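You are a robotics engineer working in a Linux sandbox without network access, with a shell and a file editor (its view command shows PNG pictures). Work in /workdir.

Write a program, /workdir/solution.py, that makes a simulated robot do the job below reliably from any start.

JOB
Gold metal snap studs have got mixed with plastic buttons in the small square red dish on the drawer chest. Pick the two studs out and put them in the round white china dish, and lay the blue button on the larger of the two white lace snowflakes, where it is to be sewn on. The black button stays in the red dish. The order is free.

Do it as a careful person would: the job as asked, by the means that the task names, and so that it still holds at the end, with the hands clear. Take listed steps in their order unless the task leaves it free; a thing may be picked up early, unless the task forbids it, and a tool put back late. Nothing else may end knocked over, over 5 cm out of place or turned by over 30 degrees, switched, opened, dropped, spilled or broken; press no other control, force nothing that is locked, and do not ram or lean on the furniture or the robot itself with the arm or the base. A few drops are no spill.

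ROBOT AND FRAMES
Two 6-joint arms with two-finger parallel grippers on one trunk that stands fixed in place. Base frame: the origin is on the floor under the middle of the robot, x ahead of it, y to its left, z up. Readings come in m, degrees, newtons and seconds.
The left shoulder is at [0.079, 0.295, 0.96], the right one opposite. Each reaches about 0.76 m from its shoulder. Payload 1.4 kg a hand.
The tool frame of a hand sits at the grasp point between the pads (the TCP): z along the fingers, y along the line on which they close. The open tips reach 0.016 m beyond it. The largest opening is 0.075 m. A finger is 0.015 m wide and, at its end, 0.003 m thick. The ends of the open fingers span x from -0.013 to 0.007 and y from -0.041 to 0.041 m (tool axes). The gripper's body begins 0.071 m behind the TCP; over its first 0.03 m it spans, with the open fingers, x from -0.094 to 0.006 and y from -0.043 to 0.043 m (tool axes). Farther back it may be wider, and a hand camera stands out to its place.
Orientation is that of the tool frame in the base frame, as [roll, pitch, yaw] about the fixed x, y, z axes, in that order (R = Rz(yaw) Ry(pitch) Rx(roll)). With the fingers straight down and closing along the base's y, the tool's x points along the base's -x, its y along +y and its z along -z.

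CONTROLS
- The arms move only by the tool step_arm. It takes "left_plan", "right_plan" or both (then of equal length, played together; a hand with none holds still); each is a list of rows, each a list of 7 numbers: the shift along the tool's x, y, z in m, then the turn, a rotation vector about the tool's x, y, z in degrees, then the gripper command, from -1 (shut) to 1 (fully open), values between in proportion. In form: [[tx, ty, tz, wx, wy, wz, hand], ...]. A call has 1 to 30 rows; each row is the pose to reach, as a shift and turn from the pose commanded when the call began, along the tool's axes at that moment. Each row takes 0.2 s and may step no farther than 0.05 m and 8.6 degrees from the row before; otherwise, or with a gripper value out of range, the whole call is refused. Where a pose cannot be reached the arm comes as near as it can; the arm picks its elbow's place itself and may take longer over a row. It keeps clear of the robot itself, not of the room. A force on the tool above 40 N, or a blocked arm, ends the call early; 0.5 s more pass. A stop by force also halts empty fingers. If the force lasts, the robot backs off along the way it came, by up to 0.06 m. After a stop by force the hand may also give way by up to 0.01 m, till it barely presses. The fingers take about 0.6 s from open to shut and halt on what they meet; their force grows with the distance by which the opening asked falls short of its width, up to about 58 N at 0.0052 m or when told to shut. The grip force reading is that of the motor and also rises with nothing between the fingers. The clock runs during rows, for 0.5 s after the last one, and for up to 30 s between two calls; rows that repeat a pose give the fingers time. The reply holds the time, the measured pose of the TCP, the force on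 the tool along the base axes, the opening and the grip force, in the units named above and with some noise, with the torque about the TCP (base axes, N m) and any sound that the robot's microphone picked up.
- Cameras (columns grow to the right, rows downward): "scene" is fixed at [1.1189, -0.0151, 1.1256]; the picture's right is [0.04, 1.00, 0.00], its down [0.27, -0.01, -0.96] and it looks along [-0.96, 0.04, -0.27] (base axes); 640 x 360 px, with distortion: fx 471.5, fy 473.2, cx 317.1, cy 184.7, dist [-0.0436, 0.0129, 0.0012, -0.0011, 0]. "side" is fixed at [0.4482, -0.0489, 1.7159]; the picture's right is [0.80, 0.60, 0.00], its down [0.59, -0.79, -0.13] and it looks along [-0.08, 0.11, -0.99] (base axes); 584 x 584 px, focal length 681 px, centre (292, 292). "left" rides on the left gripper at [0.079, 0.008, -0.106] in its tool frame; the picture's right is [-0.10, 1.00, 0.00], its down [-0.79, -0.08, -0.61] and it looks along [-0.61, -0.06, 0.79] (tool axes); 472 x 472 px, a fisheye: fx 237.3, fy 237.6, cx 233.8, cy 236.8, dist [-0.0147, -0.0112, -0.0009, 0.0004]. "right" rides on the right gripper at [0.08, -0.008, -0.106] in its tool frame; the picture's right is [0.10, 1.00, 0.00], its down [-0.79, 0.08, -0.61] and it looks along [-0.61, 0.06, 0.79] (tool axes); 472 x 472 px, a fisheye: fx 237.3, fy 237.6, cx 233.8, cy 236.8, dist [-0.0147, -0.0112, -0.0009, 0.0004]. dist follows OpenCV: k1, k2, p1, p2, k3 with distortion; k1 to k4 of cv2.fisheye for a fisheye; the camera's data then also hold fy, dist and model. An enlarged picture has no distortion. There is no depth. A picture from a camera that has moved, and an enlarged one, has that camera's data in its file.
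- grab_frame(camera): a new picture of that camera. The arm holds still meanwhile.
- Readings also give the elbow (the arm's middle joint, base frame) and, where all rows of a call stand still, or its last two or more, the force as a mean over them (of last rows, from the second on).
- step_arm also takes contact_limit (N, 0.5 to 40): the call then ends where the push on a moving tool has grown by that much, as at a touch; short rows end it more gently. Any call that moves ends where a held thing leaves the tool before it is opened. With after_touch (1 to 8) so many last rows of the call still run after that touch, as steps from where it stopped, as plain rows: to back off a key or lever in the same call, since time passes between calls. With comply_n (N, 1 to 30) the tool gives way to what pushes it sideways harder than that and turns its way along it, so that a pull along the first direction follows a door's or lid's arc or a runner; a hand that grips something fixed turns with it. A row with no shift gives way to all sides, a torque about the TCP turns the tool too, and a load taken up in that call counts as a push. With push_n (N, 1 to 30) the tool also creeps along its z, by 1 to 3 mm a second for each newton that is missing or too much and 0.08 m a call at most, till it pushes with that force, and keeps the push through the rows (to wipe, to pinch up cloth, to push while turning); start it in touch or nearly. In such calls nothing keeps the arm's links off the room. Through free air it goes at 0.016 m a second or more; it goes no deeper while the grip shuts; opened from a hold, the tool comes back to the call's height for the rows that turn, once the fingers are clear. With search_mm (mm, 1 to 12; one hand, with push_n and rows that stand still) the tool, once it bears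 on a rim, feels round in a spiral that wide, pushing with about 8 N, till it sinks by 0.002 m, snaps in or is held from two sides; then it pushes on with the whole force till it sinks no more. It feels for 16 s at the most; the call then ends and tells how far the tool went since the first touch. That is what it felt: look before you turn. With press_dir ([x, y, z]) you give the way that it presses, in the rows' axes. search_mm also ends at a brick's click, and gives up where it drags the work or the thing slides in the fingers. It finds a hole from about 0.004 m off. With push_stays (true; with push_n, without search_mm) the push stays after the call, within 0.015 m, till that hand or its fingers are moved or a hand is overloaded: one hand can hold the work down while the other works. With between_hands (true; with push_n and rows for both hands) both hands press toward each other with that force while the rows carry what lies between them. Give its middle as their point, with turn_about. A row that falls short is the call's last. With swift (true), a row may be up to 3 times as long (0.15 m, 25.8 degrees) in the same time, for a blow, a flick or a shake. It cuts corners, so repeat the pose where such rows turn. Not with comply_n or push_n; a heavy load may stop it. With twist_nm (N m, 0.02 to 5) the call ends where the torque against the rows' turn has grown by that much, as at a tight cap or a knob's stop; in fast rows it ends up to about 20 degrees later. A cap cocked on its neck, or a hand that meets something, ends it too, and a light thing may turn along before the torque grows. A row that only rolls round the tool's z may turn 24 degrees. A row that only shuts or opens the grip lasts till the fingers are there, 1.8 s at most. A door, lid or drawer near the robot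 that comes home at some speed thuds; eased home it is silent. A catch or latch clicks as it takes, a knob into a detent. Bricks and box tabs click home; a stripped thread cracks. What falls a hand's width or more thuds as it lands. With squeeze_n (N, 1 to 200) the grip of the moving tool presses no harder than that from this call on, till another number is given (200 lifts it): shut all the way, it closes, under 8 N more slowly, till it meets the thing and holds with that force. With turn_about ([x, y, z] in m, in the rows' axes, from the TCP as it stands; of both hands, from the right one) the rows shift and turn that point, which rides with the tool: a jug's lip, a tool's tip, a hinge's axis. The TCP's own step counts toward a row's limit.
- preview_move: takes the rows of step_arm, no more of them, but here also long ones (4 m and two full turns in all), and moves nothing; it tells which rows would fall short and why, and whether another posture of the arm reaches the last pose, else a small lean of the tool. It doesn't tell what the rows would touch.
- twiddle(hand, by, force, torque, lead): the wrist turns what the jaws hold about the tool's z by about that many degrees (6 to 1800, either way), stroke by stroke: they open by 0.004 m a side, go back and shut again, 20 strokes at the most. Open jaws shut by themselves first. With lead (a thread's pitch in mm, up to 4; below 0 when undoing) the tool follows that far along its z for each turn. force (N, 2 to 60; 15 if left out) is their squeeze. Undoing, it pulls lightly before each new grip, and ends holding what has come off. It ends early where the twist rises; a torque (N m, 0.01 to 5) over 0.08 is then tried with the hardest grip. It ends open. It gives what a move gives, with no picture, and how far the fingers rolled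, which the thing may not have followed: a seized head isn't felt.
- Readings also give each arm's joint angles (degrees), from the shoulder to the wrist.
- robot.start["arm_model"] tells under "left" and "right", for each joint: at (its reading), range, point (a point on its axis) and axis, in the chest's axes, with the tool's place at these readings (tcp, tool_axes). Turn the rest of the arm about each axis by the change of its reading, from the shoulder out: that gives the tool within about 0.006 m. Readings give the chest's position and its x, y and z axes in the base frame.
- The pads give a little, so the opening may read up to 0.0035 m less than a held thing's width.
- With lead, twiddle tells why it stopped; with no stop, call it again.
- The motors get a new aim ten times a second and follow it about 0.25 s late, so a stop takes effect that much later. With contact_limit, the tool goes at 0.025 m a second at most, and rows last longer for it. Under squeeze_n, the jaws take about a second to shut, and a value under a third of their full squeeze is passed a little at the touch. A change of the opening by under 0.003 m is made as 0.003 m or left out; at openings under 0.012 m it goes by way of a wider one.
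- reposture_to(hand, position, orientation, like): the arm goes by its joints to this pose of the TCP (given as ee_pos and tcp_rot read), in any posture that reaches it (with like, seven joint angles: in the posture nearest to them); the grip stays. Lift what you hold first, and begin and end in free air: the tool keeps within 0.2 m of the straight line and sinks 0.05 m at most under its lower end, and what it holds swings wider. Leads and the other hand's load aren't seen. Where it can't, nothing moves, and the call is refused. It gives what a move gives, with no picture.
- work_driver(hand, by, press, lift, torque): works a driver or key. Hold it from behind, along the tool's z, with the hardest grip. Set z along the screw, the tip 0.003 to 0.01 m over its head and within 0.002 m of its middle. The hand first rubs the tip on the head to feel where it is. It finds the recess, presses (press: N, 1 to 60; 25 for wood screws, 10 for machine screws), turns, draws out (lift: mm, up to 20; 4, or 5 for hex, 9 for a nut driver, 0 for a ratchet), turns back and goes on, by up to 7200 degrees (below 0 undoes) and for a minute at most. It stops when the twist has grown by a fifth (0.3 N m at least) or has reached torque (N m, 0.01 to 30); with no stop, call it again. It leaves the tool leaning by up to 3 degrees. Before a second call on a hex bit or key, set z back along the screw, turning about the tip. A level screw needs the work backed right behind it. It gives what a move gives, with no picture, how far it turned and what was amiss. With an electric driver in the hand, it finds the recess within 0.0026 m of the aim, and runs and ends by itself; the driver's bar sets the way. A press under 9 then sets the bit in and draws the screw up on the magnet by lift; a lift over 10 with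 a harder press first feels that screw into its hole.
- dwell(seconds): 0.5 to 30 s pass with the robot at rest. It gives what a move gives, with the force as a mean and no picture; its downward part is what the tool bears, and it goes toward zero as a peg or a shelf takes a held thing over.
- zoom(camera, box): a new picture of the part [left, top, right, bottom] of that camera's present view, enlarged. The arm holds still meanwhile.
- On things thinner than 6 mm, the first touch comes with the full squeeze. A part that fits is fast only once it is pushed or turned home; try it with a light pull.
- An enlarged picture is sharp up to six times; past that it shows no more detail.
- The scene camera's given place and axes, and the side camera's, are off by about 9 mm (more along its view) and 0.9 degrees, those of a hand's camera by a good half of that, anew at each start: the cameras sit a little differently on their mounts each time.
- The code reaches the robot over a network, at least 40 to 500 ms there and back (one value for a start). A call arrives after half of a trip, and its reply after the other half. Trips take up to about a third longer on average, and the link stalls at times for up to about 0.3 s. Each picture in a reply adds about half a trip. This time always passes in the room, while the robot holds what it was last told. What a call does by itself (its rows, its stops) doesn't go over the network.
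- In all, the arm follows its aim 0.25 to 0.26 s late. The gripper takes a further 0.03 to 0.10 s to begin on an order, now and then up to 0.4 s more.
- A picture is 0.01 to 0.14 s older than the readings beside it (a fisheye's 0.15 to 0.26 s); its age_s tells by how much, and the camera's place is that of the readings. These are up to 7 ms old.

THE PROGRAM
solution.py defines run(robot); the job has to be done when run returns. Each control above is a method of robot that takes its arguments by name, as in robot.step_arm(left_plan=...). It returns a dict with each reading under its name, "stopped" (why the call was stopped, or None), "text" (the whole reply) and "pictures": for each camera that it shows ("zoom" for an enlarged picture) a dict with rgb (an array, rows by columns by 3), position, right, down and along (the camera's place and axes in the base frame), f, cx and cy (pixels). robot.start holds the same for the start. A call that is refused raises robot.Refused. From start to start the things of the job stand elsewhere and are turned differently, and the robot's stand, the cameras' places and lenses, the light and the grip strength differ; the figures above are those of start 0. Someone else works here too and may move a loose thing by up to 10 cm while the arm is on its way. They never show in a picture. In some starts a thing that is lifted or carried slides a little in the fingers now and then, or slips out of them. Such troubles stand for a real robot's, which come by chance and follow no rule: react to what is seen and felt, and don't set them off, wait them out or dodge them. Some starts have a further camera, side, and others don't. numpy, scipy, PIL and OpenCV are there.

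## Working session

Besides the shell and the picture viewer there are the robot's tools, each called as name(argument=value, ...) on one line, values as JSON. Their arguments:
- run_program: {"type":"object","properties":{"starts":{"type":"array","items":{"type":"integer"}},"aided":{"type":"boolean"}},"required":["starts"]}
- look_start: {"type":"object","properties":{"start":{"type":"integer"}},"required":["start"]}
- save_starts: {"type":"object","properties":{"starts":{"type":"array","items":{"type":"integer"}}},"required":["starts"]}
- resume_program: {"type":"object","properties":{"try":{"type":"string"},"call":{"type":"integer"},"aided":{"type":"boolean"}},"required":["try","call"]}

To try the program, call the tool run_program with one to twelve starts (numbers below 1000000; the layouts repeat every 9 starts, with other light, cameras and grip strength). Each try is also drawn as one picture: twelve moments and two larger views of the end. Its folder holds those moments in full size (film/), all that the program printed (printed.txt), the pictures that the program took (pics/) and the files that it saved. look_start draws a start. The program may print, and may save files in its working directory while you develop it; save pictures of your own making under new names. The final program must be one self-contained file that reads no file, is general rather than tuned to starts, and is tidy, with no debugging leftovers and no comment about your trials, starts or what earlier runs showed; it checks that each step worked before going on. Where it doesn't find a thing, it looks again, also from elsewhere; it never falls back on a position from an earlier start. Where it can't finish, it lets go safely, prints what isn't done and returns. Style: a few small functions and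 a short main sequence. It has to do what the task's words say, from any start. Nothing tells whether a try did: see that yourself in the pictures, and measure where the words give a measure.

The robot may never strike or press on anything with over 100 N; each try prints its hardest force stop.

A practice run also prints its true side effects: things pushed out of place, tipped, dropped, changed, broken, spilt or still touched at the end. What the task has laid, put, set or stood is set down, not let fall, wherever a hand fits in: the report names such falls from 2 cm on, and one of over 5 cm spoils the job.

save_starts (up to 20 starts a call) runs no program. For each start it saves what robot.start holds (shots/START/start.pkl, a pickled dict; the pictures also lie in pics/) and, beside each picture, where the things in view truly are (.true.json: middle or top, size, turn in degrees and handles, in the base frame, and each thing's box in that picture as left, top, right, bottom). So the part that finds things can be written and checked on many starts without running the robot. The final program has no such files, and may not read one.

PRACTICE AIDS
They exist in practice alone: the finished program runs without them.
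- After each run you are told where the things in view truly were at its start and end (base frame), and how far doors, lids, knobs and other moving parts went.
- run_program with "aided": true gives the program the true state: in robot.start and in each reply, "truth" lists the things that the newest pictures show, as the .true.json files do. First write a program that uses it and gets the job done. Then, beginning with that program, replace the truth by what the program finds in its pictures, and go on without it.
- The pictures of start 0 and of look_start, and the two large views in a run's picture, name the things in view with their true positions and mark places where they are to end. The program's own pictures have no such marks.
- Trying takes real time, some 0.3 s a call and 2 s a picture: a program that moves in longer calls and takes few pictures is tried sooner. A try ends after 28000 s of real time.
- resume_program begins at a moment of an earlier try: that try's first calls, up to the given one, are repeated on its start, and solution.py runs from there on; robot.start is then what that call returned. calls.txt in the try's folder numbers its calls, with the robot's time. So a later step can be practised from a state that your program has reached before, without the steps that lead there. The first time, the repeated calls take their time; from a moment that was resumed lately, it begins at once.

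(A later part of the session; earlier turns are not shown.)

run_program(starts=[92,93,94,95,96,97,98,99,100,101,102,103])

```text
start 92: the program ran to its end; ended at 231 s after 214 calls; force stops 0; side effects: none; picture: runs/033_start92/film.png
truly, at the start (base frame, m): snap stud middle [0.382, 0.028, 0.767], turned -90.0 degrees; bead dish middle [0.408, -0.201, 0.78], turned 67.0 degrees; snap stud middle [0.382, -0.008, 0.767], turned -90.0 degrees; button middle [0.418, -0.008, 0.767], turned -90.0 degrees; large lace snowflake middle [0.42, 0.191, 0.763], turned -78.0 degrees; button middle [0.418, 0.028, 0.766], turned -90.0 degrees; stud dish middle [0.4, 0.01, 0.767], turned -90.0 degrees; small lace snowflake middle [0.466, 0.095, 0.763], turned -85.0 degrees; christmas stocking middle [0.5, -0.061, 0.762], its own corners [[0.512, 0.169, 0.763], [0.381, -0.214, 0.763], [0.681, -0.004, 0.763], [0.593, 0.124, 0.764]], 100% lying open; top chest drawer middle [0.518, 0.03, 0.684], slid to 0.0 (shut 0.0, open 0.344); tumbler ruler middle [0.683, 0.151, 0.859], turned -62.0 degrees; quilted placemat middle [0.63, 0.127, 0.761], its own corners [[0.422, 0.275, 0.762], [0.564, -0.104, 0.762], [0.849, -0.018, 0.762], [0.694, 0.36, 0.762]], 100% lying open; lace bowl middle [0.63, -0.191, 0.778], turned -78.0 degrees; wrought easel middle [0.697, 0.154, 0.887], turned -62.0 degrees; lace house middle [0.524, -0.493, 0.813], turned -57.0 degrees
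truly, at the end (base frame, m): snap stud middle [0.408, -0.188, 0.771], turned -80.0 degrees; bead dish middle [0.408, -0.201, 0.78], turned 67.0 degrees; snap stud middle [0.403, -0.204, 0.771], turned -120.0 degrees; button middle [0.424, 0.191, 0.767], turned -10.0 degrees; large lace snowflake middle [0.42, 0.191, 0.763], turned -78.0 degrees; small lace snowflake middle [0.466, 0.095, 0.763], turned -85.0 degrees; button middle [0.417, 0.037, 0.767], turned -92.0 degrees; lace house middle [0.524, -0.493, 0.813], turned -57.0 degrees; stud dish middle [0.401, 0.022, 0.767], turned -93.0 degrees; table runner middle [0.443, -0.555, 0.746], its own corners [[-0.01, -0.377, 0.746], [-0.01, -0.74, 0.746], [0.896, -0.74, 0.746], [0.896, -0.362, 0.746]], 100% lying open; christmas stocking middle [0.5, -0.061, 0.762], its own corners [[0.512, 0.169, 0.763], [0.381, -0.213, 0.763], [0.681, -0.004, 0.763], [0.593, 0.124, 0.764]], 100% lying open; lace card middle [0.648, -0.464, 0.819], turned -90.0 degrees; lace bowl middle [0.63, -0.191, 0.778], turned -78.0 degrees; tumbler ruler middle [0.683, 0.151, 0.859], turned -62.0 degrees; quilted placemat middle [0.63, 0.127, 0.761], its own corners [[0.422, 0.275, 0.762], [0.564, -0.104, 0.762], [0.849, -0.018, 0.762], [0.694, 0.36, 0.762]], 100% lying open; wrought easel middle [0.697, 0.154, 0.887], turned -62.0 degrees
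truly, parts that move: top chest drawer slides from 0 (shut) to 344 (open) mm: 0 at the start, 0 to 0 on the way, 0 at the end; second chest drawer slides from 0 (shut) to 344 (open) mm: 0 at the start, 0 to 0 on the way, 0 at the end; third chest drawer slides from 0 (shut) to 344 (open) mm: 0 at the start, 0 to 0 on the way, 0 at the end

start 93: the program ran to its end; ended at 305 s after 226 calls; force stops 0; side effects: none; picture: runs/033_start93/film.png
truly, at the start (base frame, m): snap stud middle [0.432, 0.028, 0.767], turned -90.0 degrees; bead dish middle [0.448, -0.206, 0.78], turned -4.0 degrees; snap stud middle [0.432, -0.008, 0.767], turned -90.0 degrees; button middle [0.468, -0.008, 0.767], turned -90.0 degrees; large lace snowflake middle [0.47, 0.191, 0.763], turned -78.0 degrees; stud dish middle [0.45, 0.01, 0.767], turned -90.0 degrees; button middle [0.468, 0.028, 0.766], turned -90.0 degrees; small lace snowflake middle [0.516, 0.095, 0.763], turned -85.0 degrees; christmas stocking middle [0.55, -0.061, 0.762], its own corners [[0.562, 0.169, 0.763], [0.434, -0.212, 0.761], [0.731, -0.004, 0.763], [0.643, 0.124, 0.764]], 100% lying open; top chest drawer middle [0.568, 0.03, 0.684], slid to 0.0 (shut 0.0, open 0.344); lace bowl middle [0.68, -0.191, 0.778], turned -78.0 degrees; quilted placemat middle [0.68, 0.127, 0.761], its own corners [[0.472, 0.275, 0.762], [0.614, -0.104, 0.762], [0.899, -0.018, 0.762], [0.744, 0.36, 0.762]], 100% lying open
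truly, at the end (base frame, m): snap stud middle [0.441, -0.206, 0.771], turned -81.0 degrees; bead dish middle [0.448, -0.206, 0.78], turned -4.0 degrees; snap stud middle [0.461, -0.207, 0.771], turned -137.0 degrees; button middle [0.472, 0.191, 0.767], turned -13.0 degrees; large lace snowflake middle [0.469, 0.191, 0.763], turned -78.0 degrees; small lace snowflake middle [0.516, 0.095, 0.763], turned -85.0 degrees; lace house middle [0.574, -0.493, 0.813], turned -57.0 degrees; button middle [0.47, 0.031, 0.766], turned -91.0 degrees; stud dish middle [0.454, 0.015, 0.767], turned -91.0 degrees; table runner middle [0.493, -0.555, 0.746], its own corners [[0.04, -0.378, 0.746], [0.04, -0.74, 0.746], [0.946, -0.74, 0.746], [0.946, -0.362, 0.746]], 100% lying open; christmas stocking middle [0.55, -0.06, 0.762], its own corners [[0.562, 0.169, 0.763], [0.434, -0.212, 0.761], [0.731, -0.004, 0.763], [0.643, 0.124, 0.764]], 100% lying open; lace card middle [0.698, -0.464, 0.819], turned -90.0 degrees; lace bowl middle [0.68, -0.191, 0.778], turned -78.0 degrees
truly, parts that move: top chest drawer slides from 0 (shut) to 344 (open) mm: 0 at the start, 0 to 0 on the way, 0 at the end; second chest drawer slides from 0 (shut) to 344 (open) mm: 0 at the start, 0 to 0 on the way, 0 at the end; third chest drawer slides from 0 (shut) to 344 (open) mm: 0 at the start, 0 to 0 on the way, 0 at the end

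start 94: the program ran to its end; ended at 303 s after 231 calls; force stops 0; side effects: none; picture: runs/033_start94/film.png
truly, at the start (base frame, m): snap stud middle [0.432, -0.022, 0.767], turned -90.0 degrees; bead dish middle [0.473, -0.259, 0.78], turned -176.0 degrees; snap stud middle [0.432, -0.058, 0.767], turned -90.0 degrees; button middle [0.468, -0.058, 0.767], turned -90.0 degrees; large lace snowflake middle [0.47, 0.141, 0.763], turned -78.0 degrees; stud dish middle [0.45, -0.04, 0.767], turned -90.0 degrees; button middle [0.468, -0.022, 0.766], turned -90.0 degrees; small lace snowflake middle [0.516, 0.045, 0.763], turned -85.0 degrees; christmas stocking middle [0.55, -0.111, 0.762], its own corners [[0.562, 0.119, 0.763], [0.431, -0.266, 0.762], [0.731, -0.054, 0.763], [0.643, 0.074, 0.764]], 100% lying open; top chest drawer middle [0.568, -0.02, 0.684], slid to 0.0 (shut 0.0, open 0.344)
truly, at the end (base frame, m): snap stud middle [0.478, -0.245, 0.772], turned -76.0 degrees; bead dish middle [0.473, -0.258, 0.78], turned -177.0 degrees; snap stud middle [0.467, -0.259, 0.771], turned -130.0 degrees; button middle [0.469, 0.143, 0.767], turned -22.0 degrees; large lace snowflake middle [0.469, 0.14, 0.763], turned -77.0 degrees; stud dish middle [0.451, -0.037, 0.767], turned -92.0 degrees; christmas stocking middle [0.55, -0.111, 0.762], its own corners [[0.562, 0.119, 0.763], [0.431, -0.266, 0.762], [0.731, -0.054, 0.763], [0.643, 0.074, 0.764]], 100% lying open; button middle [0.468, -0.021, 0.766], turned -91.0 degrees; small lace snowflake middle [0.516, 0.045, 0.763], turned -85.0 degrees; lace house middle [0.574, -0.543, 0.813], turned -57.0 degrees; table runner middle [0.493, -0.605, 0.746], its own corners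 [[0.04, -0.428, 0.746], [0.04, -0.79, 0.746], [0.946, -0.79, 0.746], [0.946, -0.412, 0.746]], 100% lying open; lace bowl middle [0.68, -0.241, 0.778], turned -78.0 degrees
truly, parts that move: top chest drawer slides from 0 (shut) to 344 (open) mm: 0 at the start, 0 to 0 on the way, 0 at the end; second chest drawer slides from 0 (shut) to 344 (open) mm: 0 at the start, 0 to 0 on the way, 0 at the end; third chest drawer slides from 0 (shut) to 344 (open) mm: 0 at the start, 0 to 0 on the way, 0 at the end; fourth chest drawer slides from 0 (shut) to 344 (open) mm: -0 at the start, -0 to -0 on the way, -0 at the end

start 95: the program ran to its end; ended at 226 s after 189 calls; force stops 0; side effects: none; picture: runs/033_start95/film.png
truly, at the start (base frame, m): snap stud middle [0.432, 0.028, 0.767], turned -90.0 degrees; bead dish middle [0.462, -0.196, 0.78], turned 99.0 degrees; snap stud middle [0.432, -0.008, 0.767], turned -90.0 degrees; button middle [0.468, -0.008, 0.767], turned -90.0 degrees; large lace snowflake middle [0.47, 0.191, 0.763], turned -78.0 degrees; stud dish middle [0.45, 0.01, 0.767], turned -90.0 degrees; button middle [0.468, 0.028, 0.766], turned -90.0 degrees; small lace snowflake middle [0.516, 0.095, 0.763], turned -85.0 degrees; christmas stocking middle [0.55, -0.061, 0.762], its own corners [[0.562, 0.169, 0.763], [0.432, -0.215, 0.766], [0.731, -0.004, 0.763], [0.643, 0.124, 0.764]], 100% lying open; top chest drawer middle [0.568, 0.03, 0.684], slid to 0.0 (shut 0.0, open 0.344); lace bowl middle [0.68, -0.191, 0.778], turned -78.0 degrees; quilted placemat middle [0.68, 0.127, 0.761], its own corners [[0.472, 0.275, 0.762], [0.614, -0.104, 0.762], [0.899, -0.018, 0.762], [0.744, 0.36, 0.762]], 100% lying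 open; tumbler ruler middle [0.733, 0.151, 0.859], turned -62.0 degrees
truly, at the end (base frame, m): snap stud middle [0.457, -0.196, 0.771], turned -68.0 degrees; bead dish middle [0.462, -0.196, 0.78], turned 99.0 degrees; snap stud middle [0.474, -0.205, 0.771], turned -139.0 degrees; button middle [0.474, 0.189, 0.767], turned -12.0 degrees; large lace snowflake middle [0.47, 0.191, 0.763], turned -77.0 degrees; small lace snowflake middle [0.516, 0.095, 0.763], turned -85.0 degrees; lace house middle [0.574, -0.493, 0.813], turned -57.0 degrees; button middle [0.468, 0.032, 0.766], turned -93.0 degrees; stud dish middle [0.449, 0.016, 0.767], turned -94.0 degrees; table runner middle [0.493, -0.555, 0.746], its own corners [[0.04, -0.378, 0.746], [0.04, -0.74, 0.746], [0.946, -0.74, 0.746], [0.946, -0.362, 0.746]], 100% lying open; christmas stocking middle [0.55, -0.061, 0.762], its own corners [[0.562, 0.169, 0.763], [0.432, -0.215, 0.766], [0.731, -0.004, 0.763], [0.643, 0.124, 0.764]], 100% lying open; lace card middle [0.698, -0.464, 0.819], turned -90.0 degrees; lace bowl middle [0.68, -0.191, 0.778], turned -78.0 degrees
truly, parts that move: top chest drawer slides from 0 (shut) to 344 (open) mm: 0 at the start, 0 to 0 on the way, 0 at the end; second chest drawer slides from 0 (shut) to 344 (open) mm: 0 at the start, 0 to 0 on the way, 0 at the end; third chest drawer slides from 0 (shut) to 344 (open) mm: 0 at the start, 0 to 0 on the way, 0 at the end

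start 96: the program ran to its end; ended at 209 s after 190 calls; force stops 0; side effects: none; picture: runs/033_start96/film.png
truly, at the start (base frame, m): snap stud middle [0.432, 0.028, 0.767], turned -90.0 degrees; bead dish middle [0.456, -0.233, 0.779], turned 114.0 degrees; snap stud middle [0.432, -0.008, 0.767], turned -90.0 degrees; button middle [0.468, -0.008, 0.767], turned -90.0 degrees; large lace snowflake middle [0.47, 0.191, 0.763], turned -78.0 degrees; stud dish middle [0.45, 0.01, 0.767], turned -90.0 degrees; button middle [0.468, 0.028, 0.766], turned -90.0 degrees; small lace snowflake middle [0.516, 0.095, 0.763], turned -85.0 degrees; christmas stocking middle [0.55, -0.06, 0.762], its own corners [[0.562, 0.169, 0.763], [0.432, -0.216, 0.761], [0.731, -0.004, 0.763], [0.643, 0.124, 0.764]], 100% lying open; top chest drawer middle [0.568, 0.03, 0.684], slid to 0.0 (shut 0.0, open 0.344); lace bowl middle [0.68, -0.191, 0.778], turned -78.0 degrees
truly, at the end (base frame, m): snap stud middle [0.446, -0.23, 0.77], turned -72.0 degrees; bead dish middle [0.456, -0.233, 0.779], turned 114.0 degrees; snap stud middle [0.459, -0.24, 0.77], turned -122.0 degrees; button middle [0.476, 0.189, 0.767], turned -12.0 degrees; large lace snowflake middle [0.47, 0.191, 0.763], turned -78.0 degrees; small lace snowflake middle [0.516, 0.095, 0.763], turned -85.0 degrees; lace house middle [0.574, -0.493, 0.813], turned -57.0 degrees; button middle [0.468, 0.028, 0.766], turned -91.0 degrees; stud dish middle [0.451, 0.013, 0.766], turned -92.0 degrees; table runner middle [0.493, -0.555, 0.746], its own corners [[0.04, -0.378, 0.746], [0.04, -0.74, 0.746], [0.946, -0.74, 0.746], [0.946, -0.362, 0.746]], 100% lying open; christmas stocking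 middle [0.55, -0.06, 0.762], its own corners [[0.562, 0.169, 0.763], [0.432, -0.216, 0.761], [0.731, -0.004, 0.763], [0.643, 0.124, 0.764]], 100% lying open; lace card middle [0.698, -0.464, 0.819], turned -90.0 degrees; lace bowl middle [0.68, -0.191, 0.778], turned -78.0 degrees
truly, parts that move: top chest drawer slides from 0 (shut) to 344 (open) mm: 0 at the start, 0 to 0 on the way, 0 at the end; second chest drawer slides from 0 (shut) to 344 (open) mm: 0 at the start, 0 to 0 on the way, 0 at the end; third chest drawer slides from 0 (shut) to 344 (open) mm: 0 at the start, 0 to 0 on the way, 0 at the end

start 97: the program ran to its end; ended at 227 s after 194 calls; force stops 0; side effects: none; picture: runs/033_start97/film.png
truly, at the start (base frame, m): snap stud middle [0.382, -0.022, 0.767], turned -90.0 degrees; bead dish middle [0.412, -0.277, 0.779], turned 5.0 degrees; snap stud middle [0.382, -0.058, 0.767], turned -90.0 degrees; button middle [0.418, -0.058, 0.767], turned -90.0 degrees; large lace snowflake middle [0.42, 0.141, 0.763], turned -78.0 degrees; stud dish middle [0.4, -0.04, 0.767], turned -90.0 degrees; button middle [0.418, -0.022, 0.766], turned -90.0 degrees; small lace snowflake middle [0.466, 0.045, 0.763], turned -85.0 degrees; christmas stocking middle [0.5, -0.111, 0.762], its own corners [[0.512, 0.119, 0.763], [0.382, -0.266, 0.761], [0.681, -0.054, 0.763], [0.593, 0.074, 0.764]], 100% lying open; lace bowl middle [0.63, -0.241, 0.778], turned -78.0 degrees; top chest drawer middle [0.518, -0.02, 0.684], slid to 0.0 (shut 0.0, open 0.344); lace house middle [0.524, -0.543, 0.813], turned -57.0 degrees; quilted placemat middle [0.63, 0.077, 0.761], its own corners [[0.422, 0.225, 0.762], [0.564, -0.154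, 0.762], [0.849, -0.068, 0.762], [0.694, 0.31, 0.762]], 100% lying open; tumbler ruler middle [0.683, 0.101, 0.859], turned -62.0 degrees; lace card middle [0.648, -0.514, 0.819], turned -90.0 degrees
truly, at the end (base frame, m): snap stud middle [0.409, -0.292, 0.77], turned -92.0 degrees; bead dish middle [0.412, -0.277, 0.779], turned 5.0 degrees; snap stud middle [0.396, -0.281, 0.77], turned -132.0 degrees; button middle [0.426, 0.139, 0.767], turned -19.0 degrees; large lace snowflake middle [0.42, 0.141, 0.763], turned -78.0 degrees; christmas stocking middle [0.5, -0.111, 0.762], its own corners [[0.512, 0.119, 0.763], [0.382, -0.266, 0.761], [0.681, -0.054, 0.763], [0.593, 0.074, 0.764]], 100% lying open; stud dish middle [0.401, -0.035, 0.767], turned -91.0 degrees; small lace snowflake middle [0.466, 0.045, 0.763], turned -85.0 degrees; button middle [0.418, -0.019, 0.767], turned -89.0 degrees; lace house middle [0.524, -0.543, 0.813], turned -57.0 degrees; lace bowl middle [0.63, -0.241, 0.778], turned -78.0 degrees; lace card middle [0.648, -0.514, 0.819], turned -90.0 degrees; table runner middle [0.443, -0.605, 0.746], its own corners [[-0.01, -0.427, 0.746], [-0.01, -0.79, 0.746], [0.896, -0.79, 0.746], [0.896, -0.412, 0.746]], 100% lying open; tumbler ruler middle [0.683, 0.101, 0.859], turned -62.0 degrees
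truly, parts that move: top chest drawer slides from 0 (shut) to 344 (open) mm: 0 at the start, 0 to 0 on the way, 0 at the end; second chest drawer slides from 0 (shut) to 344 (open) mm: 0 at the start, 0 to 0 on the way, 0 at the end; third chest drawer slides from 0 (shut) to 344 (open) mm: 0 at the start, 0 to 0 on the way, 0 at the end

start 98: the program ran to its end; ended at 202 s after 181 calls; force stops 0; side effects: none; picture: runs/033_start98/film.png
truly, at the start (base frame, m): snap stud middle [0.432, -0.022, 0.766], turned -90.0 degrees; bead dish middle [0.464, -0.243, 0.78], turned -82.0 degrees; snap stud middle [0.432, -0.058, 0.767], turned -90.0 degrees; button middle [0.468, -0.058, 0.766], turned -90.0 degrees; large lace snowflake middle [0.47, 0.141, 0.763], turned -78.0 degrees; stud dish middle [0.45, -0.04, 0.766], turned -90.0 degrees; button middle [0.468, -0.022, 0.766], turned -90.0 degrees; small lace snowflake middle [0.516, 0.045, 0.763], turned -85.0 degrees; christmas stocking middle [0.55, -0.111, 0.762], its own corners [[0.562, 0.119, 0.763], [0.43, -0.266, 0.762], [0.731, -0.054, 0.763], [0.643, 0.074, 0.764]], 100% lying open; lace bowl middle [0.68, -0.241, 0.778], turned -78.0 degrees; top chest drawer middle [0.568, -0.02, 0.684], slid to 0.0 (shut 0.0, open 0.344); tumbler ruler middle [0.733, 0.101, 0.859], turned -62.0 degrees; quilted placemat middle [0.68, 0.077, 0.761], its own corners [[0.472, 0.225, 0.762], [0.614, -0.154, 0.762], [0.899, -0.068, 0.762], [0.744, 0.31, 0.762]], 100% lying open
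truly, at the end (base frame, m): snap stud middle [0.457, -0.246, 0.771], turned -78.0 degrees; bead dish middle [0.464, -0.245, 0.78], turned -82.0 degrees; snap stud middle [0.462, -0.231, 0.771], turned -128.0 degrees; button middle [0.468, 0.139, 0.767], turned -21.0 degrees; large lace snowflake middle [0.47, 0.141, 0.763], turned -78.0 degrees; stud dish middle [0.453, -0.038, 0.767], turned -91.0 degrees; christmas stocking middle [0.55, -0.111, 0.762], its own corners [[0.562, 0.119, 0.763], [0.43, -0.266, 0.762], [0.731, -0.054, 0.763], [0.643, 0.074, 0.764]], 100% lying open; button middle [0.471, -0.021, 0.766], turned -90.0 degrees; small lace snowflake middle [0.516, 0.045, 0.763], turned -85.0 degrees; lace house middle [0.574, -0.543, 0.813], turned -57.0 degrees; lace bowl middle [0.68, -0.241, 0.778], turned -78.0 degrees; table runner middle [0.493, -0.605, 0.746], its own corners [[0.04, -0.428, 0.746], [0.04, -0.79, 0.746], [0.946, -0.79, 0.746], [0.946, -0.412, 0.746]], 100% lying open; lace card middle [0.698, -0.514, 0.819], turned -90.0 degrees
truly, parts that move: top chest drawer slides from 0 (shut) to 344 (open) mm: 0 at the start, 0 to 0 on the way, 0 at the end; second chest drawer slides from 0 (shut) to 344 (open) mm: 0 at the start, 0 to 0 on the way, 0 at the end; third chest drawer slides from 0 (shut) to 344 (open) mm: 0 at the start, 0 to 0 on the way, 0 at the end; fourth chest drawer slides from 0 (shut) to 344 (open) mm: -0 at the start, -0 to -0 on the way, -0 at the end

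start 99: the program ran to its end; ended at 335 s after 247 calls; force stops 0; side effects: none; picture: runs/033_start99/film.png
truly, at the start (base frame, m): snap stud middle [0.432, 0.078, 0.767], turned -90.0 degrees; bead dish middle [0.447, -0.167, 0.78], turned -96.0 degrees; snap stud middle [0.432, 0.042, 0.767], turned -90.0 degrees; button middle [0.468, 0.042, 0.767], turned -90.0 degrees; large lace snowflake middle [0.47, 0.241, 0.763], turned -78.0 degrees; button middle [0.468, 0.078, 0.766], turned -90.0 degrees; stud dish middle [0.45, 0.06, 0.767], turned -90.0 degrees; small lace snowflake middle [0.516, 0.145, 0.763], turned -85.0 degrees; christmas stocking middle [0.55, -0.011, 0.762], its own corners [[0.562, 0.219, 0.763], [0.433, -0.162, 0.761], [0.731, 0.046, 0.763], [0.643, 0.174, 0.764]], 100% lying open; top chest drawer middle [0.568, 0.08, 0.684], slid to 0.0 (shut 0.0, open 0.344); tumbler ruler middle [0.733, 0.201, 0.859], turned -62.0 degrees; quilted placemat middle [0.68, 0.177, 0.761], its own corners [[0.472, 0.325, 0.762], [0.614, -0.054, 0.762], [0.899, 0.032, 0.762], [0.744, 0.41, 0.762]], 100% lying open; lace bowl middle [0.68, -0.141, 0.778], turned -78.0 degrees; wrought easel middle [0.747, 0.204, 0.887], turned -62.0 degrees; lace house middle [0.574, -0.443, 0.813], turned -57.0 degrees
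truly, at the end (base frame, m): snap stud middle [0.454, -0.182, 0.77], turned -9.0 degrees; bead dish middle [0.447, -0.167, 0.78], turned -96.0 degrees; snap stud middle [0.441, -0.169, 0.77], turned -115.0 degrees; button middle [0.472, 0.24, 0.767], turned -8.0 degrees; large lace snowflake middle [0.47, 0.241, 0.763], turned -78.0 degrees; small lace snowflake middle [0.516, 0.145, 0.763], turned -85.0 degrees; button middle [0.473, 0.079, 0.766], turned -90.0 degrees; lace house middle [0.574, -0.443, 0.813], turned -57.0 degrees; stud dish middle [0.458, 0.063, 0.767], turned -91.0 degrees; table runner middle [0.493, -0.505, 0.746], its own corners [[0.04, -0.328, 0.746], [0.04, -0.69, 0.746], [0.946, -0.69, 0.746], [0.946, -0.312, 0.746]], 100% lying open; lace card middle [0.698, -0.414, 0.819], turned -90.0 degrees; christmas stocking middle [0.55, -0.011, 0.762], its own corners [[0.562, 0.219, 0.763], [0.433, -0.162, 0.761], [0.731, 0.046, 0.763], [0.643, 0.174, 0.764]], 100% lying open; tumbler ruler middle [0.733, 0.201, 0.859], turned -62.0 degrees; lace bowl middle [0.68, -0.141, 0.778], turned -78.0 degrees; top chest drawer middle [0.568, 0.08, 0.684], slid to 0.0 (shut 0.0, open 0.344); quilted placemat middle [0.68, 0.177, 0.761], its own corners [[0.472, 0.325, 0.762], [0.614, -0.054, 0.762], [0.899, 0.032, 0.762], [0.744, 0.41, 0.762]], 100% lying open
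truly, parts that move: top chest drawer slides from 0 (shut) to 344 (open) mm: 0 at the start, 0 to 0 on the way, 0 at the end; second chest drawer slides from 0 (shut) to 344 (open) mm: 0 at the start, 0 to 0 on the way, 0 at the end; third chest drawer slides from 0 (shut) to 344 (open) mm: 0 at the start, 0 to 0 on the way, 0 at the end; fourth chest drawer slides from 0 (shut) to 344 (open) mm: 0 at the start, 0 to 0 on the way, 0 at the end

start 100: the program ran to its end; ended at 254 s after 257 calls; force stops 0; side effects: none; picture: runs/033_start100/film.png
truly, at the start (base frame, m): snap stud middle [0.432, 0.028, 0.767], turned -90.0 degrees; bead dish middle [0.46, -0.198, 0.78], turned 158.0 degrees; snap stud middle [0.432, -0.008, 0.767], turned -90.0 degrees; button middle [0.468, -0.008, 0.767], turned -90.0 degrees; large lace snowflake middle [0.47, 0.191, 0.763], turned -78.0 degrees; stud dish middle [0.45, 0.01, 0.767], turned -90.0 degrees; button middle [0.468, 0.028, 0.766], turned -90.0 degrees; christmas stocking middle [0.55, -0.061, 0.762], its own corners [[0.562, 0.169, 0.763], [0.431, -0.216, 0.762], [0.731, -0.004, 0.763], [0.643, 0.124, 0.764]], 100% lying open; small lace snowflake middle [0.516, 0.095, 0.763], turned -85.0 degrees; top chest drawer middle [0.568, 0.03, 0.684], slid to 0.0 (shut 0.0, open 0.344); lace bowl middle [0.68, -0.191, 0.778], turned -78.0 degrees
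truly, at the end (base frame, m): snap stud middle [0.467, -0.2, 0.771], turned -77.0 degrees; bead dish middle [0.46, -0.198, 0.78], turned 158.0 degrees; snap stud middle [0.453, -0.2, 0.771], turned -123.0 degrees; button middle [0.474, 0.191, 0.767], turned -15.0 degrees; large lace snowflake middle [0.47, 0.191, 0.763], turned -78.0 degrees; small lace snowflake middle [0.516, 0.095, 0.763], turned -85.0 degrees; lace house middle [0.574, -0.493, 0.813], turned -57.0 degrees; button middle [0.469, 0.026, 0.766], turned -89.0 degrees; stud dish middle [0.453, 0.009, 0.767], turned -90.0 degrees; table runner middle [0.493, -0.555, 0.746], its own corners [[0.04, -0.378, 0.746], [0.04, -0.74, 0.746], [0.946, -0.74, 0.746], [0.946, -0.362, 0.746]], 100% lying open; christmas stocking middle [0.55, -0.061, 0.762], its own corners [[0.562, 0.169, 0.763], [0.431, -0.216, 0.762], [0.731, -0.004, 0.763], [0.643, 0.124, 0.764]], 100% lying open; lace card middle [0.698, -0.464, 0.819], turned -90.0 degrees; lace bowl middle [0.68, -0.191, 0.778], turned -78.0 degrees
truly, parts that move: top chest drawer slides from 0 (shut) to 344 (open) mm: 0 at the start, 0 to 0 on the way, 0 at the end; second chest drawer slides from 0 (shut) to 344 (open) mm: 0 at the start, 0 to 0 on the way, 0 at the end; third chest drawer slides from 0 (shut) to 344 (open) mm: 0 at the start, 0 to 0 on the way, 0 at the end

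start 101: the program ran to its end; ended at 329 s after 207 calls; force stops 0; side effects: none; picture: runs/033_start101/film.png
truly, at the start (base frame, m): snap stud middle [0.382, 0.028, 0.767], turned -90.0 degrees; bead dish middle [0.408, -0.201, 0.78], turned 67.0 degrees; snap stud middle [0.382, -0.008, 0.767], turned -90.0 degrees; button middle [0.418, -0.008, 0.767], turned -90.0 degrees; large lace snowflake middle [0.42, 0.191, 0.763], turned -78.0 degrees; button middle [0.418, 0.028, 0.766], turned -90.0 degrees; stud dish middle [0.4, 0.01, 0.767], turned -90.0 degrees; small lace snowflake middle [0.466, 0.096, 0.763], turned -85.0 degrees; christmas stocking middle [0.5, -0.06, 0.762], its own corners [[0.512, 0.169, 0.763], [0.382, -0.214, 0.763], [0.681, -0.004, 0.763], [0.593, 0.124, 0.764]], 100% lying open; top chest drawer middle [0.518, 0.03, 0.684], slid to 0.0 (shut 0.0, open 0.344); tumbler ruler middle [0.683, 0.151, 0.859], turned -62.0 degrees; lace bowl middle [0.63, -0.191, 0.778], turned -78.0 degrees; quilted placemat middle [0.63, 0.127, 0.761], its own corners [[0.422, 0.275, 0.762], [0.564, -0.104, 0.762], [0.849, -0.018, 0.762], [0.694, 0.36, 0.762]], 100% lying open; wrought easel middle [0.697, 0.154, 0.887], turned -62.0 degrees; second chest drawer middle [0.518, 0.03, 0.601], slid to 0.0 (shut 0.0, open 0.344)
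truly, at the end (base frame, m): snap stud middle [0.399, -0.19, 0.771], turned -65.0 degrees; bead dish middle [0.409, -0.198, 0.78], turned 71.0 degrees; snap stud middle [0.409, -0.212, 0.771], turned 128.0 degrees; button middle [0.426, 0.19, 0.767], turned -9.0 degrees; large lace snowflake middle [0.42, 0.191, 0.763], turned -78.0 degrees; small lace snowflake middle [0.466, 0.096, 0.763], turned -85.0 degrees; lace house middle [0.524, -0.493, 0.813], turned -57.0 degrees; button middle [0.419, 0.036, 0.766], turned -92.0 degrees; stud dish middle [0.402, 0.019, 0.766], turned -94.0 degrees; table runner middle [0.443, -0.555, 0.746], its own corners [[-0.01, -0.378, 0.746], [-0.01, -0.74, 0.746], [0.896, -0.74, 0.746], [0.896, -0.362, 0.746]], 100% lying open; christmas stocking middle [0.5, -0.061, 0.762], its own corners [[0.512, 0.169, 0.763], [0.384, -0.214, 0.764], [0.681, -0.004, 0.763], [0.593, 0.124, 0.764]], 100% lying open; lace card middle [0.648, -0.464, 0.819], turned -90.0 degrees; lace bowl middle [0.63, -0.191, 0.778], turned -78.0 degrees; tumbler ruler middle [0.683, 0.151, 0.859], turned -62.0 degrees; quilted placemat middle [0.63, 0.127, 0.761], its own corners [[0.422, 0.275, 0.762], [0.564, -0.104, 0.762], [0.849, -0.018, 0.762], [0.694, 0.36, 0.762]], 100% lying open; wrought easel middle [0.697, 0.154, 0.887], turned -62.0 degrees
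truly, parts that move: top chest drawer slides from 0 (shut) to 344 (open) mm: 0 at the start, 0 to 0 on the way, 0 at the end; second chest drawer slides from 0 (shut) to 344 (open) mm: 0 at the start, 0 to 0 on the way, 0 at the end; third chest drawer slides from 0 (shut) to 344 (open) mm: 0 at the start, 0 to 0 on the way, 0 at the end

start 102: the program ran to its end; ended at 255 s after 191 calls; force stops 0; side effects: none; picture: runs/033_start102/film.png
truly, at the start (base frame, m): snap stud middle [0.432, 0.028, 0.767], turned -90.0 degrees; bead dish middle [0.448, -0.206, 0.78], turned -4.0 degrees; snap stud middle [0.432, -0.008, 0.767], turned -90.0 degrees; button middle [0.468, -0.008, 0.767], turned -90.0 degrees; large lace snowflake middle [0.47, 0.191, 0.763], turned -78.0 degrees; stud dish middle [0.45, 0.01, 0.767], turned -90.0 degrees; button middle [0.468, 0.028, 0.766], turned -90.0 degrees; small lace snowflake middle [0.516, 0.095, 0.763], turned -85.0 degrees; christmas stocking middle [0.55, -0.061, 0.762], its own corners [[0.562, 0.169, 0.763], [0.434, -0.212, 0.761], [0.731, -0.004, 0.763], [0.643, 0.124, 0.764]], 100% lying open; top chest drawer middle [0.568, 0.03, 0.684], slid to 0.0 (shut 0.0, open 0.344); lace bowl middle [0.68, -0.191, 0.778], turned -78.0 degrees; quilted placemat middle [0.68, 0.127, 0.761], its own corners [[0.472, 0.275, 0.762], [0.614, -0.104, 0.762], [0.899, -0.018, 0.762], [0.744, 0.36, 0.762]], 100% lying open; tumbler ruler middle [0.733, 0.151, 0.859], turned -62.0 degrees
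truly, at the end (base frame, m): snap stud middle [0.444, -0.208, 0.771], turned -88.0 degrees; bead dish middle [0.448, -0.205, 0.78], turned -4.0 degrees; snap stud middle [0.451, -0.194, 0.771], turned -174.0 degrees; button middle [0.476, 0.189, 0.767], turned -10.0 degrees; large lace snowflake middle [0.47, 0.191, 0.763], turned -78.0 degrees; small lace snowflake middle [0.516, 0.095, 0.763], turned -85.0 degrees; lace house middle [0.574, -0.493, 0.813], turned -57.0 degrees; button middle [0.473, 0.03, 0.766], turned -91.0 degrees; stud dish middle [0.456, 0.014, 0.766], turned -92.0 degrees; table runner middle [0.493, -0.555, 0.746], its own corners [[0.04, -0.378, 0.746], [0.04, -0.74, 0.746], [0.946, -0.74, 0.746], [0.946, -0.362, 0.746]], 100% lying open; christmas stocking middle [0.55, -0.06, 0.762], its own corners [[0.562, 0.169, 0.763], [0.434, -0.211, 0.761], [0.731, -0.004, 0.763], [0.643, 0.124, 0.764]], 100% lying open; lace card middle [0.698, -0.464, 0.819], turned -90.0 degrees; lace bowl middle [0.68, -0.191, 0.778], turned -78.0 degrees
truly, parts that move: top chest drawer slides from 0 (shut) to 344 (open) mm: 0 at the start, 0 to 0 on the way, 0 at the end; second chest drawer slides from 0 (shut) to 344 (open) mm: 0 at the start, 0 to 0 on the way, 0 at the end; third chest drawer slides from 0 (shut) to 344 (open) mm: 0 at the start, 0 to 0 on the way, 0 at the end

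start 103: the program ran to its end; ended at 288 s after 210 calls; force stops 0; side effects: none; picture: runs/033_start103/film.png
truly, at the start (base frame, m): snap stud middle [0.432, -0.022, 0.767], turned -90.0 degrees; bead dish middle [0.473, -0.259, 0.78], turned -176.0 degrees; snap stud middle [0.432, -0.058, 0.767], turned -90.0 degrees; button middle [0.468, -0.058, 0.767], turned -90.0 degrees; large lace snowflake middle [0.47, 0.141, 0.763], turned -78.0 degrees; stud dish middle [0.45, -0.04, 0.767], turned -90.0 degrees; button middle [0.468, -0.022, 0.766], turned -90.0 degrees; small lace snowflake middle [0.516, 0.045, 0.763], turned -85.0 degrees; christmas stocking middle [0.55, -0.111, 0.762], its own corners [[0.562, 0.119, 0.763], [0.431, -0.266, 0.762], [0.731, -0.054, 0.763], [0.643, 0.074, 0.764]], 100% lying open; top chest drawer middle [0.568, -0.02, 0.684], slid to 0.0 (shut 0.0, open 0.344); tumbler ruler middle [0.733, 0.101, 0.859], turned -62.0 degrees; quilted placemat middle [0.68, 0.077, 0.761], its own corners [[0.472, 0.225, 0.762], [0.614, -0.154, 0.762], [0.899, -0.068, 0.762], [0.744, 0.31, 0.762]], 100% lying open; lace bowl middle [0.68, -0.241, 0.778], turned -78.0 degrees
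truly, at the end (base frame, m): snap stud middle [0.477, -0.246, 0.771], turned -80.0 degrees; bead dish middle [0.473, -0.258, 0.78], turned -177.0 degrees; snap stud middle [0.468, -0.259, 0.771], turned -129.0 degrees; button middle [0.469, 0.14, 0.767], turned -21.0 degrees; large lace snowflake middle [0.47, 0.141, 0.763], turned -78.0 degrees; stud dish middle [0.446, -0.034, 0.766], turned -92.0 degrees; christmas stocking middle [0.55, -0.111, 0.762], its own corners [[0.562, 0.119, 0.763], [0.431, -0.266, 0.762], [0.731, -0.054, 0.763], [0.643, 0.074, 0.764]], 100% lying open; button middle [0.464, -0.018, 0.766], turned -91.0 degrees; small lace snowflake middle [0.516, 0.045, 0.763], turned -85.0 degrees; lace house middle [0.574, -0.543, 0.813], turned -57.0 degrees; table runner middle [0.493, -0.605, 0.746], its own corners [[0.04, -0.428, 0.746], [0.04, -0.79, 0.746], [0.946, -0.79, 0.746], [0.946, -0.412, 0.746]], 100% lying open; lace bowl middle [0.68, -0.241, 0.778], turned -78.0 degrees
truly, parts that move: top chest drawer slides from 0 (shut) to 344 (open) mm: 0 at the start, 0 to 0 on the way, 0 at the end; second chest drawer slides from 0 (shut) to 344 (open) mm: 0 at the start, 0 to 0 on the way, 0 at the end; third chest drawer slides from 0 (shut) to 344 (open) mm: 0 at the start, 0 to 0 on the way, 0 at the end; fourth chest drawer slides from 0 (shut) to 344 (open) mm: -0 at the start, -0 to -0 on the way, -0 at the end
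```

```bash
cd /workdir && for s in $(seq 92 103); do echo "$s: printed=[$(cat runs/033_start$s/printed.txt)] pics=$(ls runs/033_start$s/pics/*.png | wc -l) film=$(ls runs/033_start$s/film | tr '\n' ' ' | cut -c1-300)"; done; cat dev/strip.py; head -c 1500 runs/033_start99/calls.txt
```

```text
92: printed=[] pics=88 film=00_0s.png 01_28s.png 02_39s.png 03_55s.png 04_72s.png 05_89s.png 06_102s.png 07_120s.png 08_142s.png 09_172s.png 10_196s.png 11_231s.png 
93: printed=[] pics=93 film=00_0s.png 01_25s.png 02_50s.png 03_67s.png 04_85s.png 05_101s.png 06_126s.png 07_151s.png 08_178s.png 09_211s.png 10_272s.png 11_305s.png 
94: printed=[] pics=99 film=00_0s.png 01_24s.png 02_45s.png 03_61s.png 04_76s.png 05_94s.png 06_124s.png 07_146s.png 08_174s.png 09_219s.png 10_258s.png 11_303s.png 
95: printed=[] pics=77 film=00_0s.png 01_23s.png 02_37s.png 03_54s.png 04_70s.png 05_89s.png 06_99s.png 07_118s.png 08_139s.png 09_181s.png 10_202s.png 11_226s.png 
96: printed=[] pics=78 film=00_0s.png 01_22s.png 02_36s.png 03_52s.png 04_68s.png 05_79s.png 06_97s.png 07_109s.png 08_128s.png 09_161s.png 10_179s.png 11_209s.png 
97: printed=[] pics=81 film=00_0s.png 01_23s.png 02_37s.png 03_55s.png 04_71s.png 05_93s.png 06_104s.png 07_123s.png 08_147s.png 09_181s.png 10_202s.png 11_227s.png 
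98: printed=[] pics=75 film=00_0s.png 01_21s.png 02_39s.png 03_52s.png 04_63s.png 05_82s.png 06_93s.png 07_110s.png 08_125s.png 09_155s.png 10_182s.png 11_202s.png 
99: printed=[] pics=101 film=00_0s.png 01_25s.png 02_50s.png 03_68s.png 04_85s.png 05_106s.png 06_135s.png 07_163s.png 08_194s.png 09_228s.png 10_290s.png 11_335s.png 
100: printed=[] pics=110 film=00_0s.png 01_22s.png 02_40s.png 03_57s.png 04_74s.png 05_91s.png 06_111s.png 07_131s.png 08_156s.png 09_191s.png 10_226s.png 11_254s.png 
101: printed=[] pics=85 film=00_0s.png 01_17s.png 02_52s.png 03_71s.png 04_89s.png 05_106s.png 06_134s.png 07_160s.png 08_190s.png 09_225s.png 10_285s.png 11_329s.png 
102: printed=[] pics=79 film=00_0s.png 01_25s.png 02_45s.png 03_61s.png 04_78s.png 05_100s.png 06_111s.png 07_133s.png 08_158s.png 09_191s.png 10_227s.png 11_255s.png 
103: printed=[] pics=88 film=00_0s.png 01_26s.png 02_47s.png 03_65s.png 04_81s.png 05_99s.png 06_118s.png 07_143s.png 08_169s.png 09_210s.png 10_248s.png 11_288s.png 
import sys,glob,cv2,numpy as np
d,a,b,step,cols,size=sys.argv[1],*map(int,sys.argv[2:7])
fs=sorted(glob.glob(d+'/pics/*zoom*.png'));print(len(fs))
ims=[]
for i in range(a,min(b,len(fs)),step):
    im=cv2.resize(cv2.imread(fs[i]),(size,size),interpolation=cv2.INTER_AREA)
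    cv2.putText(im,str(i),(3,14),0,0.5,(0,255,255),1);ims.append(im)
while len(ims)%cols: ims.append(ims[0]*0)
cv2.imwrite(sys.argv[7] if len(sys.argv)>7 else 'dev/a.png',np.vstack([np.hstack(ims[i:i+cols]) for i in range(0,len(ims),cols)]))
1 1.6 s step_arm
2 4.4 s step_arm
3 4.7 s zoom
4 5.1 s zoom
5 7.0 s step_arm
6 7.4 s zoom
7 7.8 s zoom
8 9.9 s step_arm
9 10.2 s zoom
10 10.6 s zoom
11 12.8 s step_arm
12 13.1 s zoom
13 13.5 s zoom
14 24.9 s step_arm
15 25.2 s zoom
16 29.9 s step_arm
17 30.1 s zoom
18 33.3 s step_arm
19 33.6 s zoom
20 39.6 s step_arm
21 41.5 s step_arm
22 41.9 s zoom
23 43.4 s step_arm
24 43.6 s zoom
25 45.0 s step_arm
26 45.3 s zoom
27 46.7 s step_arm
28 47.0 s zoom
29 48.4 s step_arm
30 48.7 s zoom
31 50.1 s step_arm
32 50.3 s zoom
33 51.8 s step_arm
34 52.1 s zoom
35 53.5 s step_arm
36 53.8 s zoom
37 55.2 s step_arm
38 55.5 s zoom
39 56.9 s step_arm
40 57.2 s zoom
41 58.6 s step_arm
42 58.9 s zoom
43 61.8 s step_arm
44 63.3 s step_arm
45 64.7 s step_arm
46 66.0 s step_arm
47 67.6 s step_arm
48 67.9 s zoom
49 69.8 s step_arm
50 70.0 s zoom
51 71.9 s step_arm
52 73.5 s step_arm
53 73.7 s zoom
54 75.8 s step_arm
55 76.2 s zoom
56 77.6 s step_arm
57 78.8 s step_arm
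58 80.0 s step_arm
59 81.2 s step_arm
60 82.5 s step_arm
61 83.6 s step_arm
62 85.2 s step_arm
63 87.4 s step_arm
64 88.8 s step_arm
65 90.4 s step_arm
66 90.7 s zoom
67 93.8 s step_arm
68 94.1 s zoom
69 100.7 s step_arm
70 102.8 s step_arm
71 103.1 s zoom
72 104.7 s step_arm
73 105.0 s zoom
74 106.5 s step_arm
75 106.8 s zoom
76 108.2 s step_arm
77 108.5 s zoom
78 109.9 s step_arm
79 110.2 s zoom
80 111.7 s step_arm
81 111.9 s zoom
82 113.4 s step_arm
83 113.7 s zoom
84 115.1 s step_arm
85 115.3 s zoom
86 116.7 s step_arm
87 117.0 
```

View /workdir/runs/033_start99/film.png

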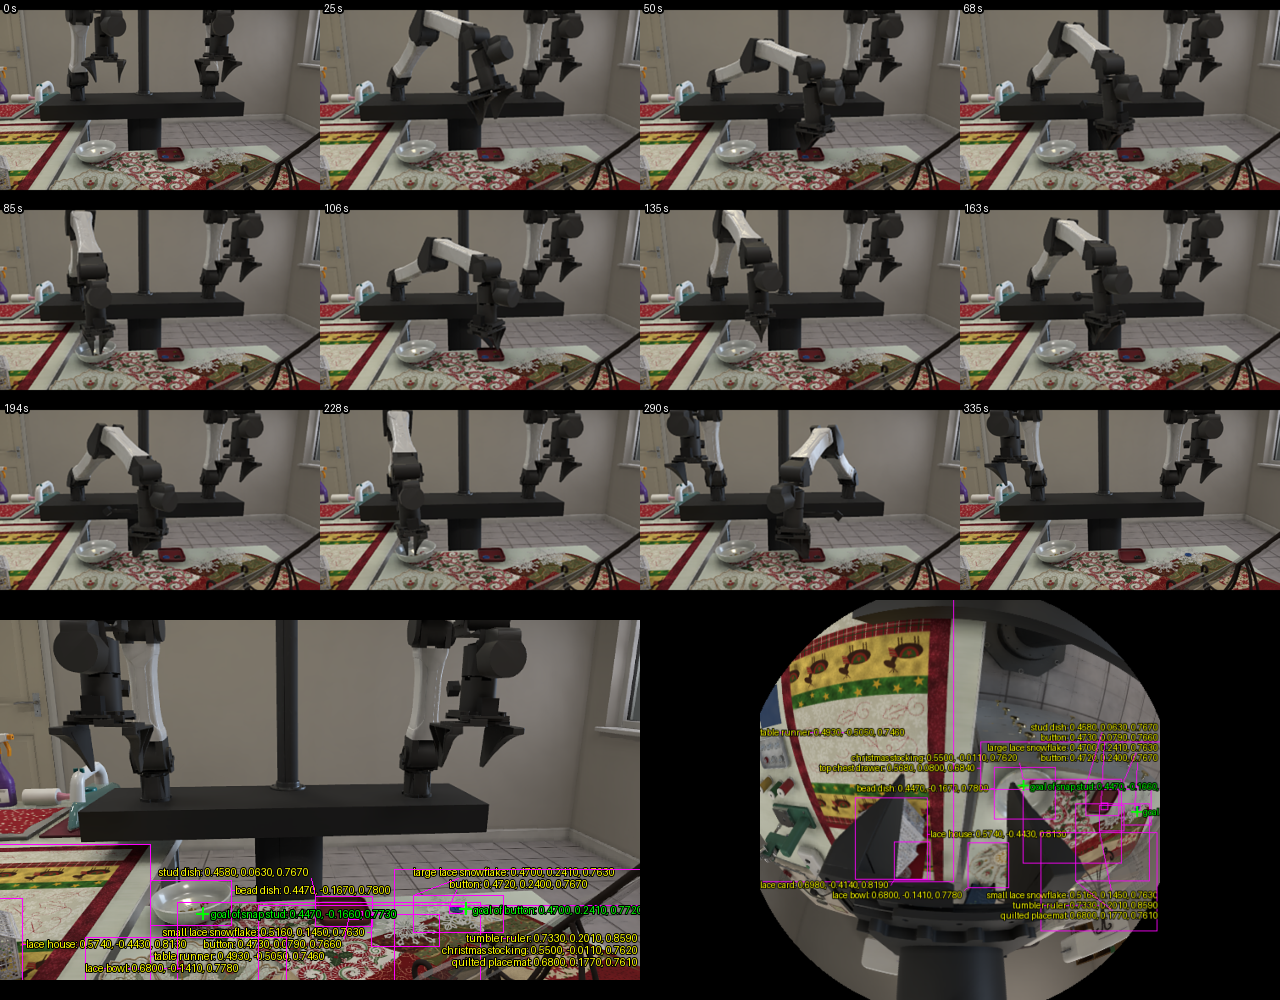

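```bash
cd /workdir && python - <<'E'
import glob,cv2,numpy as np
ims=[]
for s in range(92,104):
    fs=sorted(glob.glob(f'runs/033_start{s}/pics/*zoom*.png'))
    for f in fs[-2:]:
        im=cv2.resize(cv2.imread(f),(220,220),interpolation=cv2.INTER_AREA)
        cv2.putText(im,str(s),(3,16),0,0.6,(0,255,255),2);ims.append(im)
cv2.imwrite('dev/end33.png',np.vstack([np.hstack(ims[i:i+6]) for i in range(0,24,6)]))
E
python dev/strip.py runs/033_start99 8 101 1 12 130 dev/s99.png
python dev/strip.py runs/033_start100 8 110 1 12 130 dev/s100.png
python dev/strip.py runs/033_start94 8 110 1 12 130 dev/s94.png
python dev/strip.py runs/033_start93 8 110 1 12 130 dev/s93.png
python dev/strip.py runs/033_start92 8 110 1 12 130 dev/s92.png
python dev/strip.py runs/033_start103 8 110 1 12 130 dev/s103.png
python dev/strip.py runs/033_start101 8 110 1 12 130 dev/s101.png
```

```text
97
106
95
89
84
84
81
```

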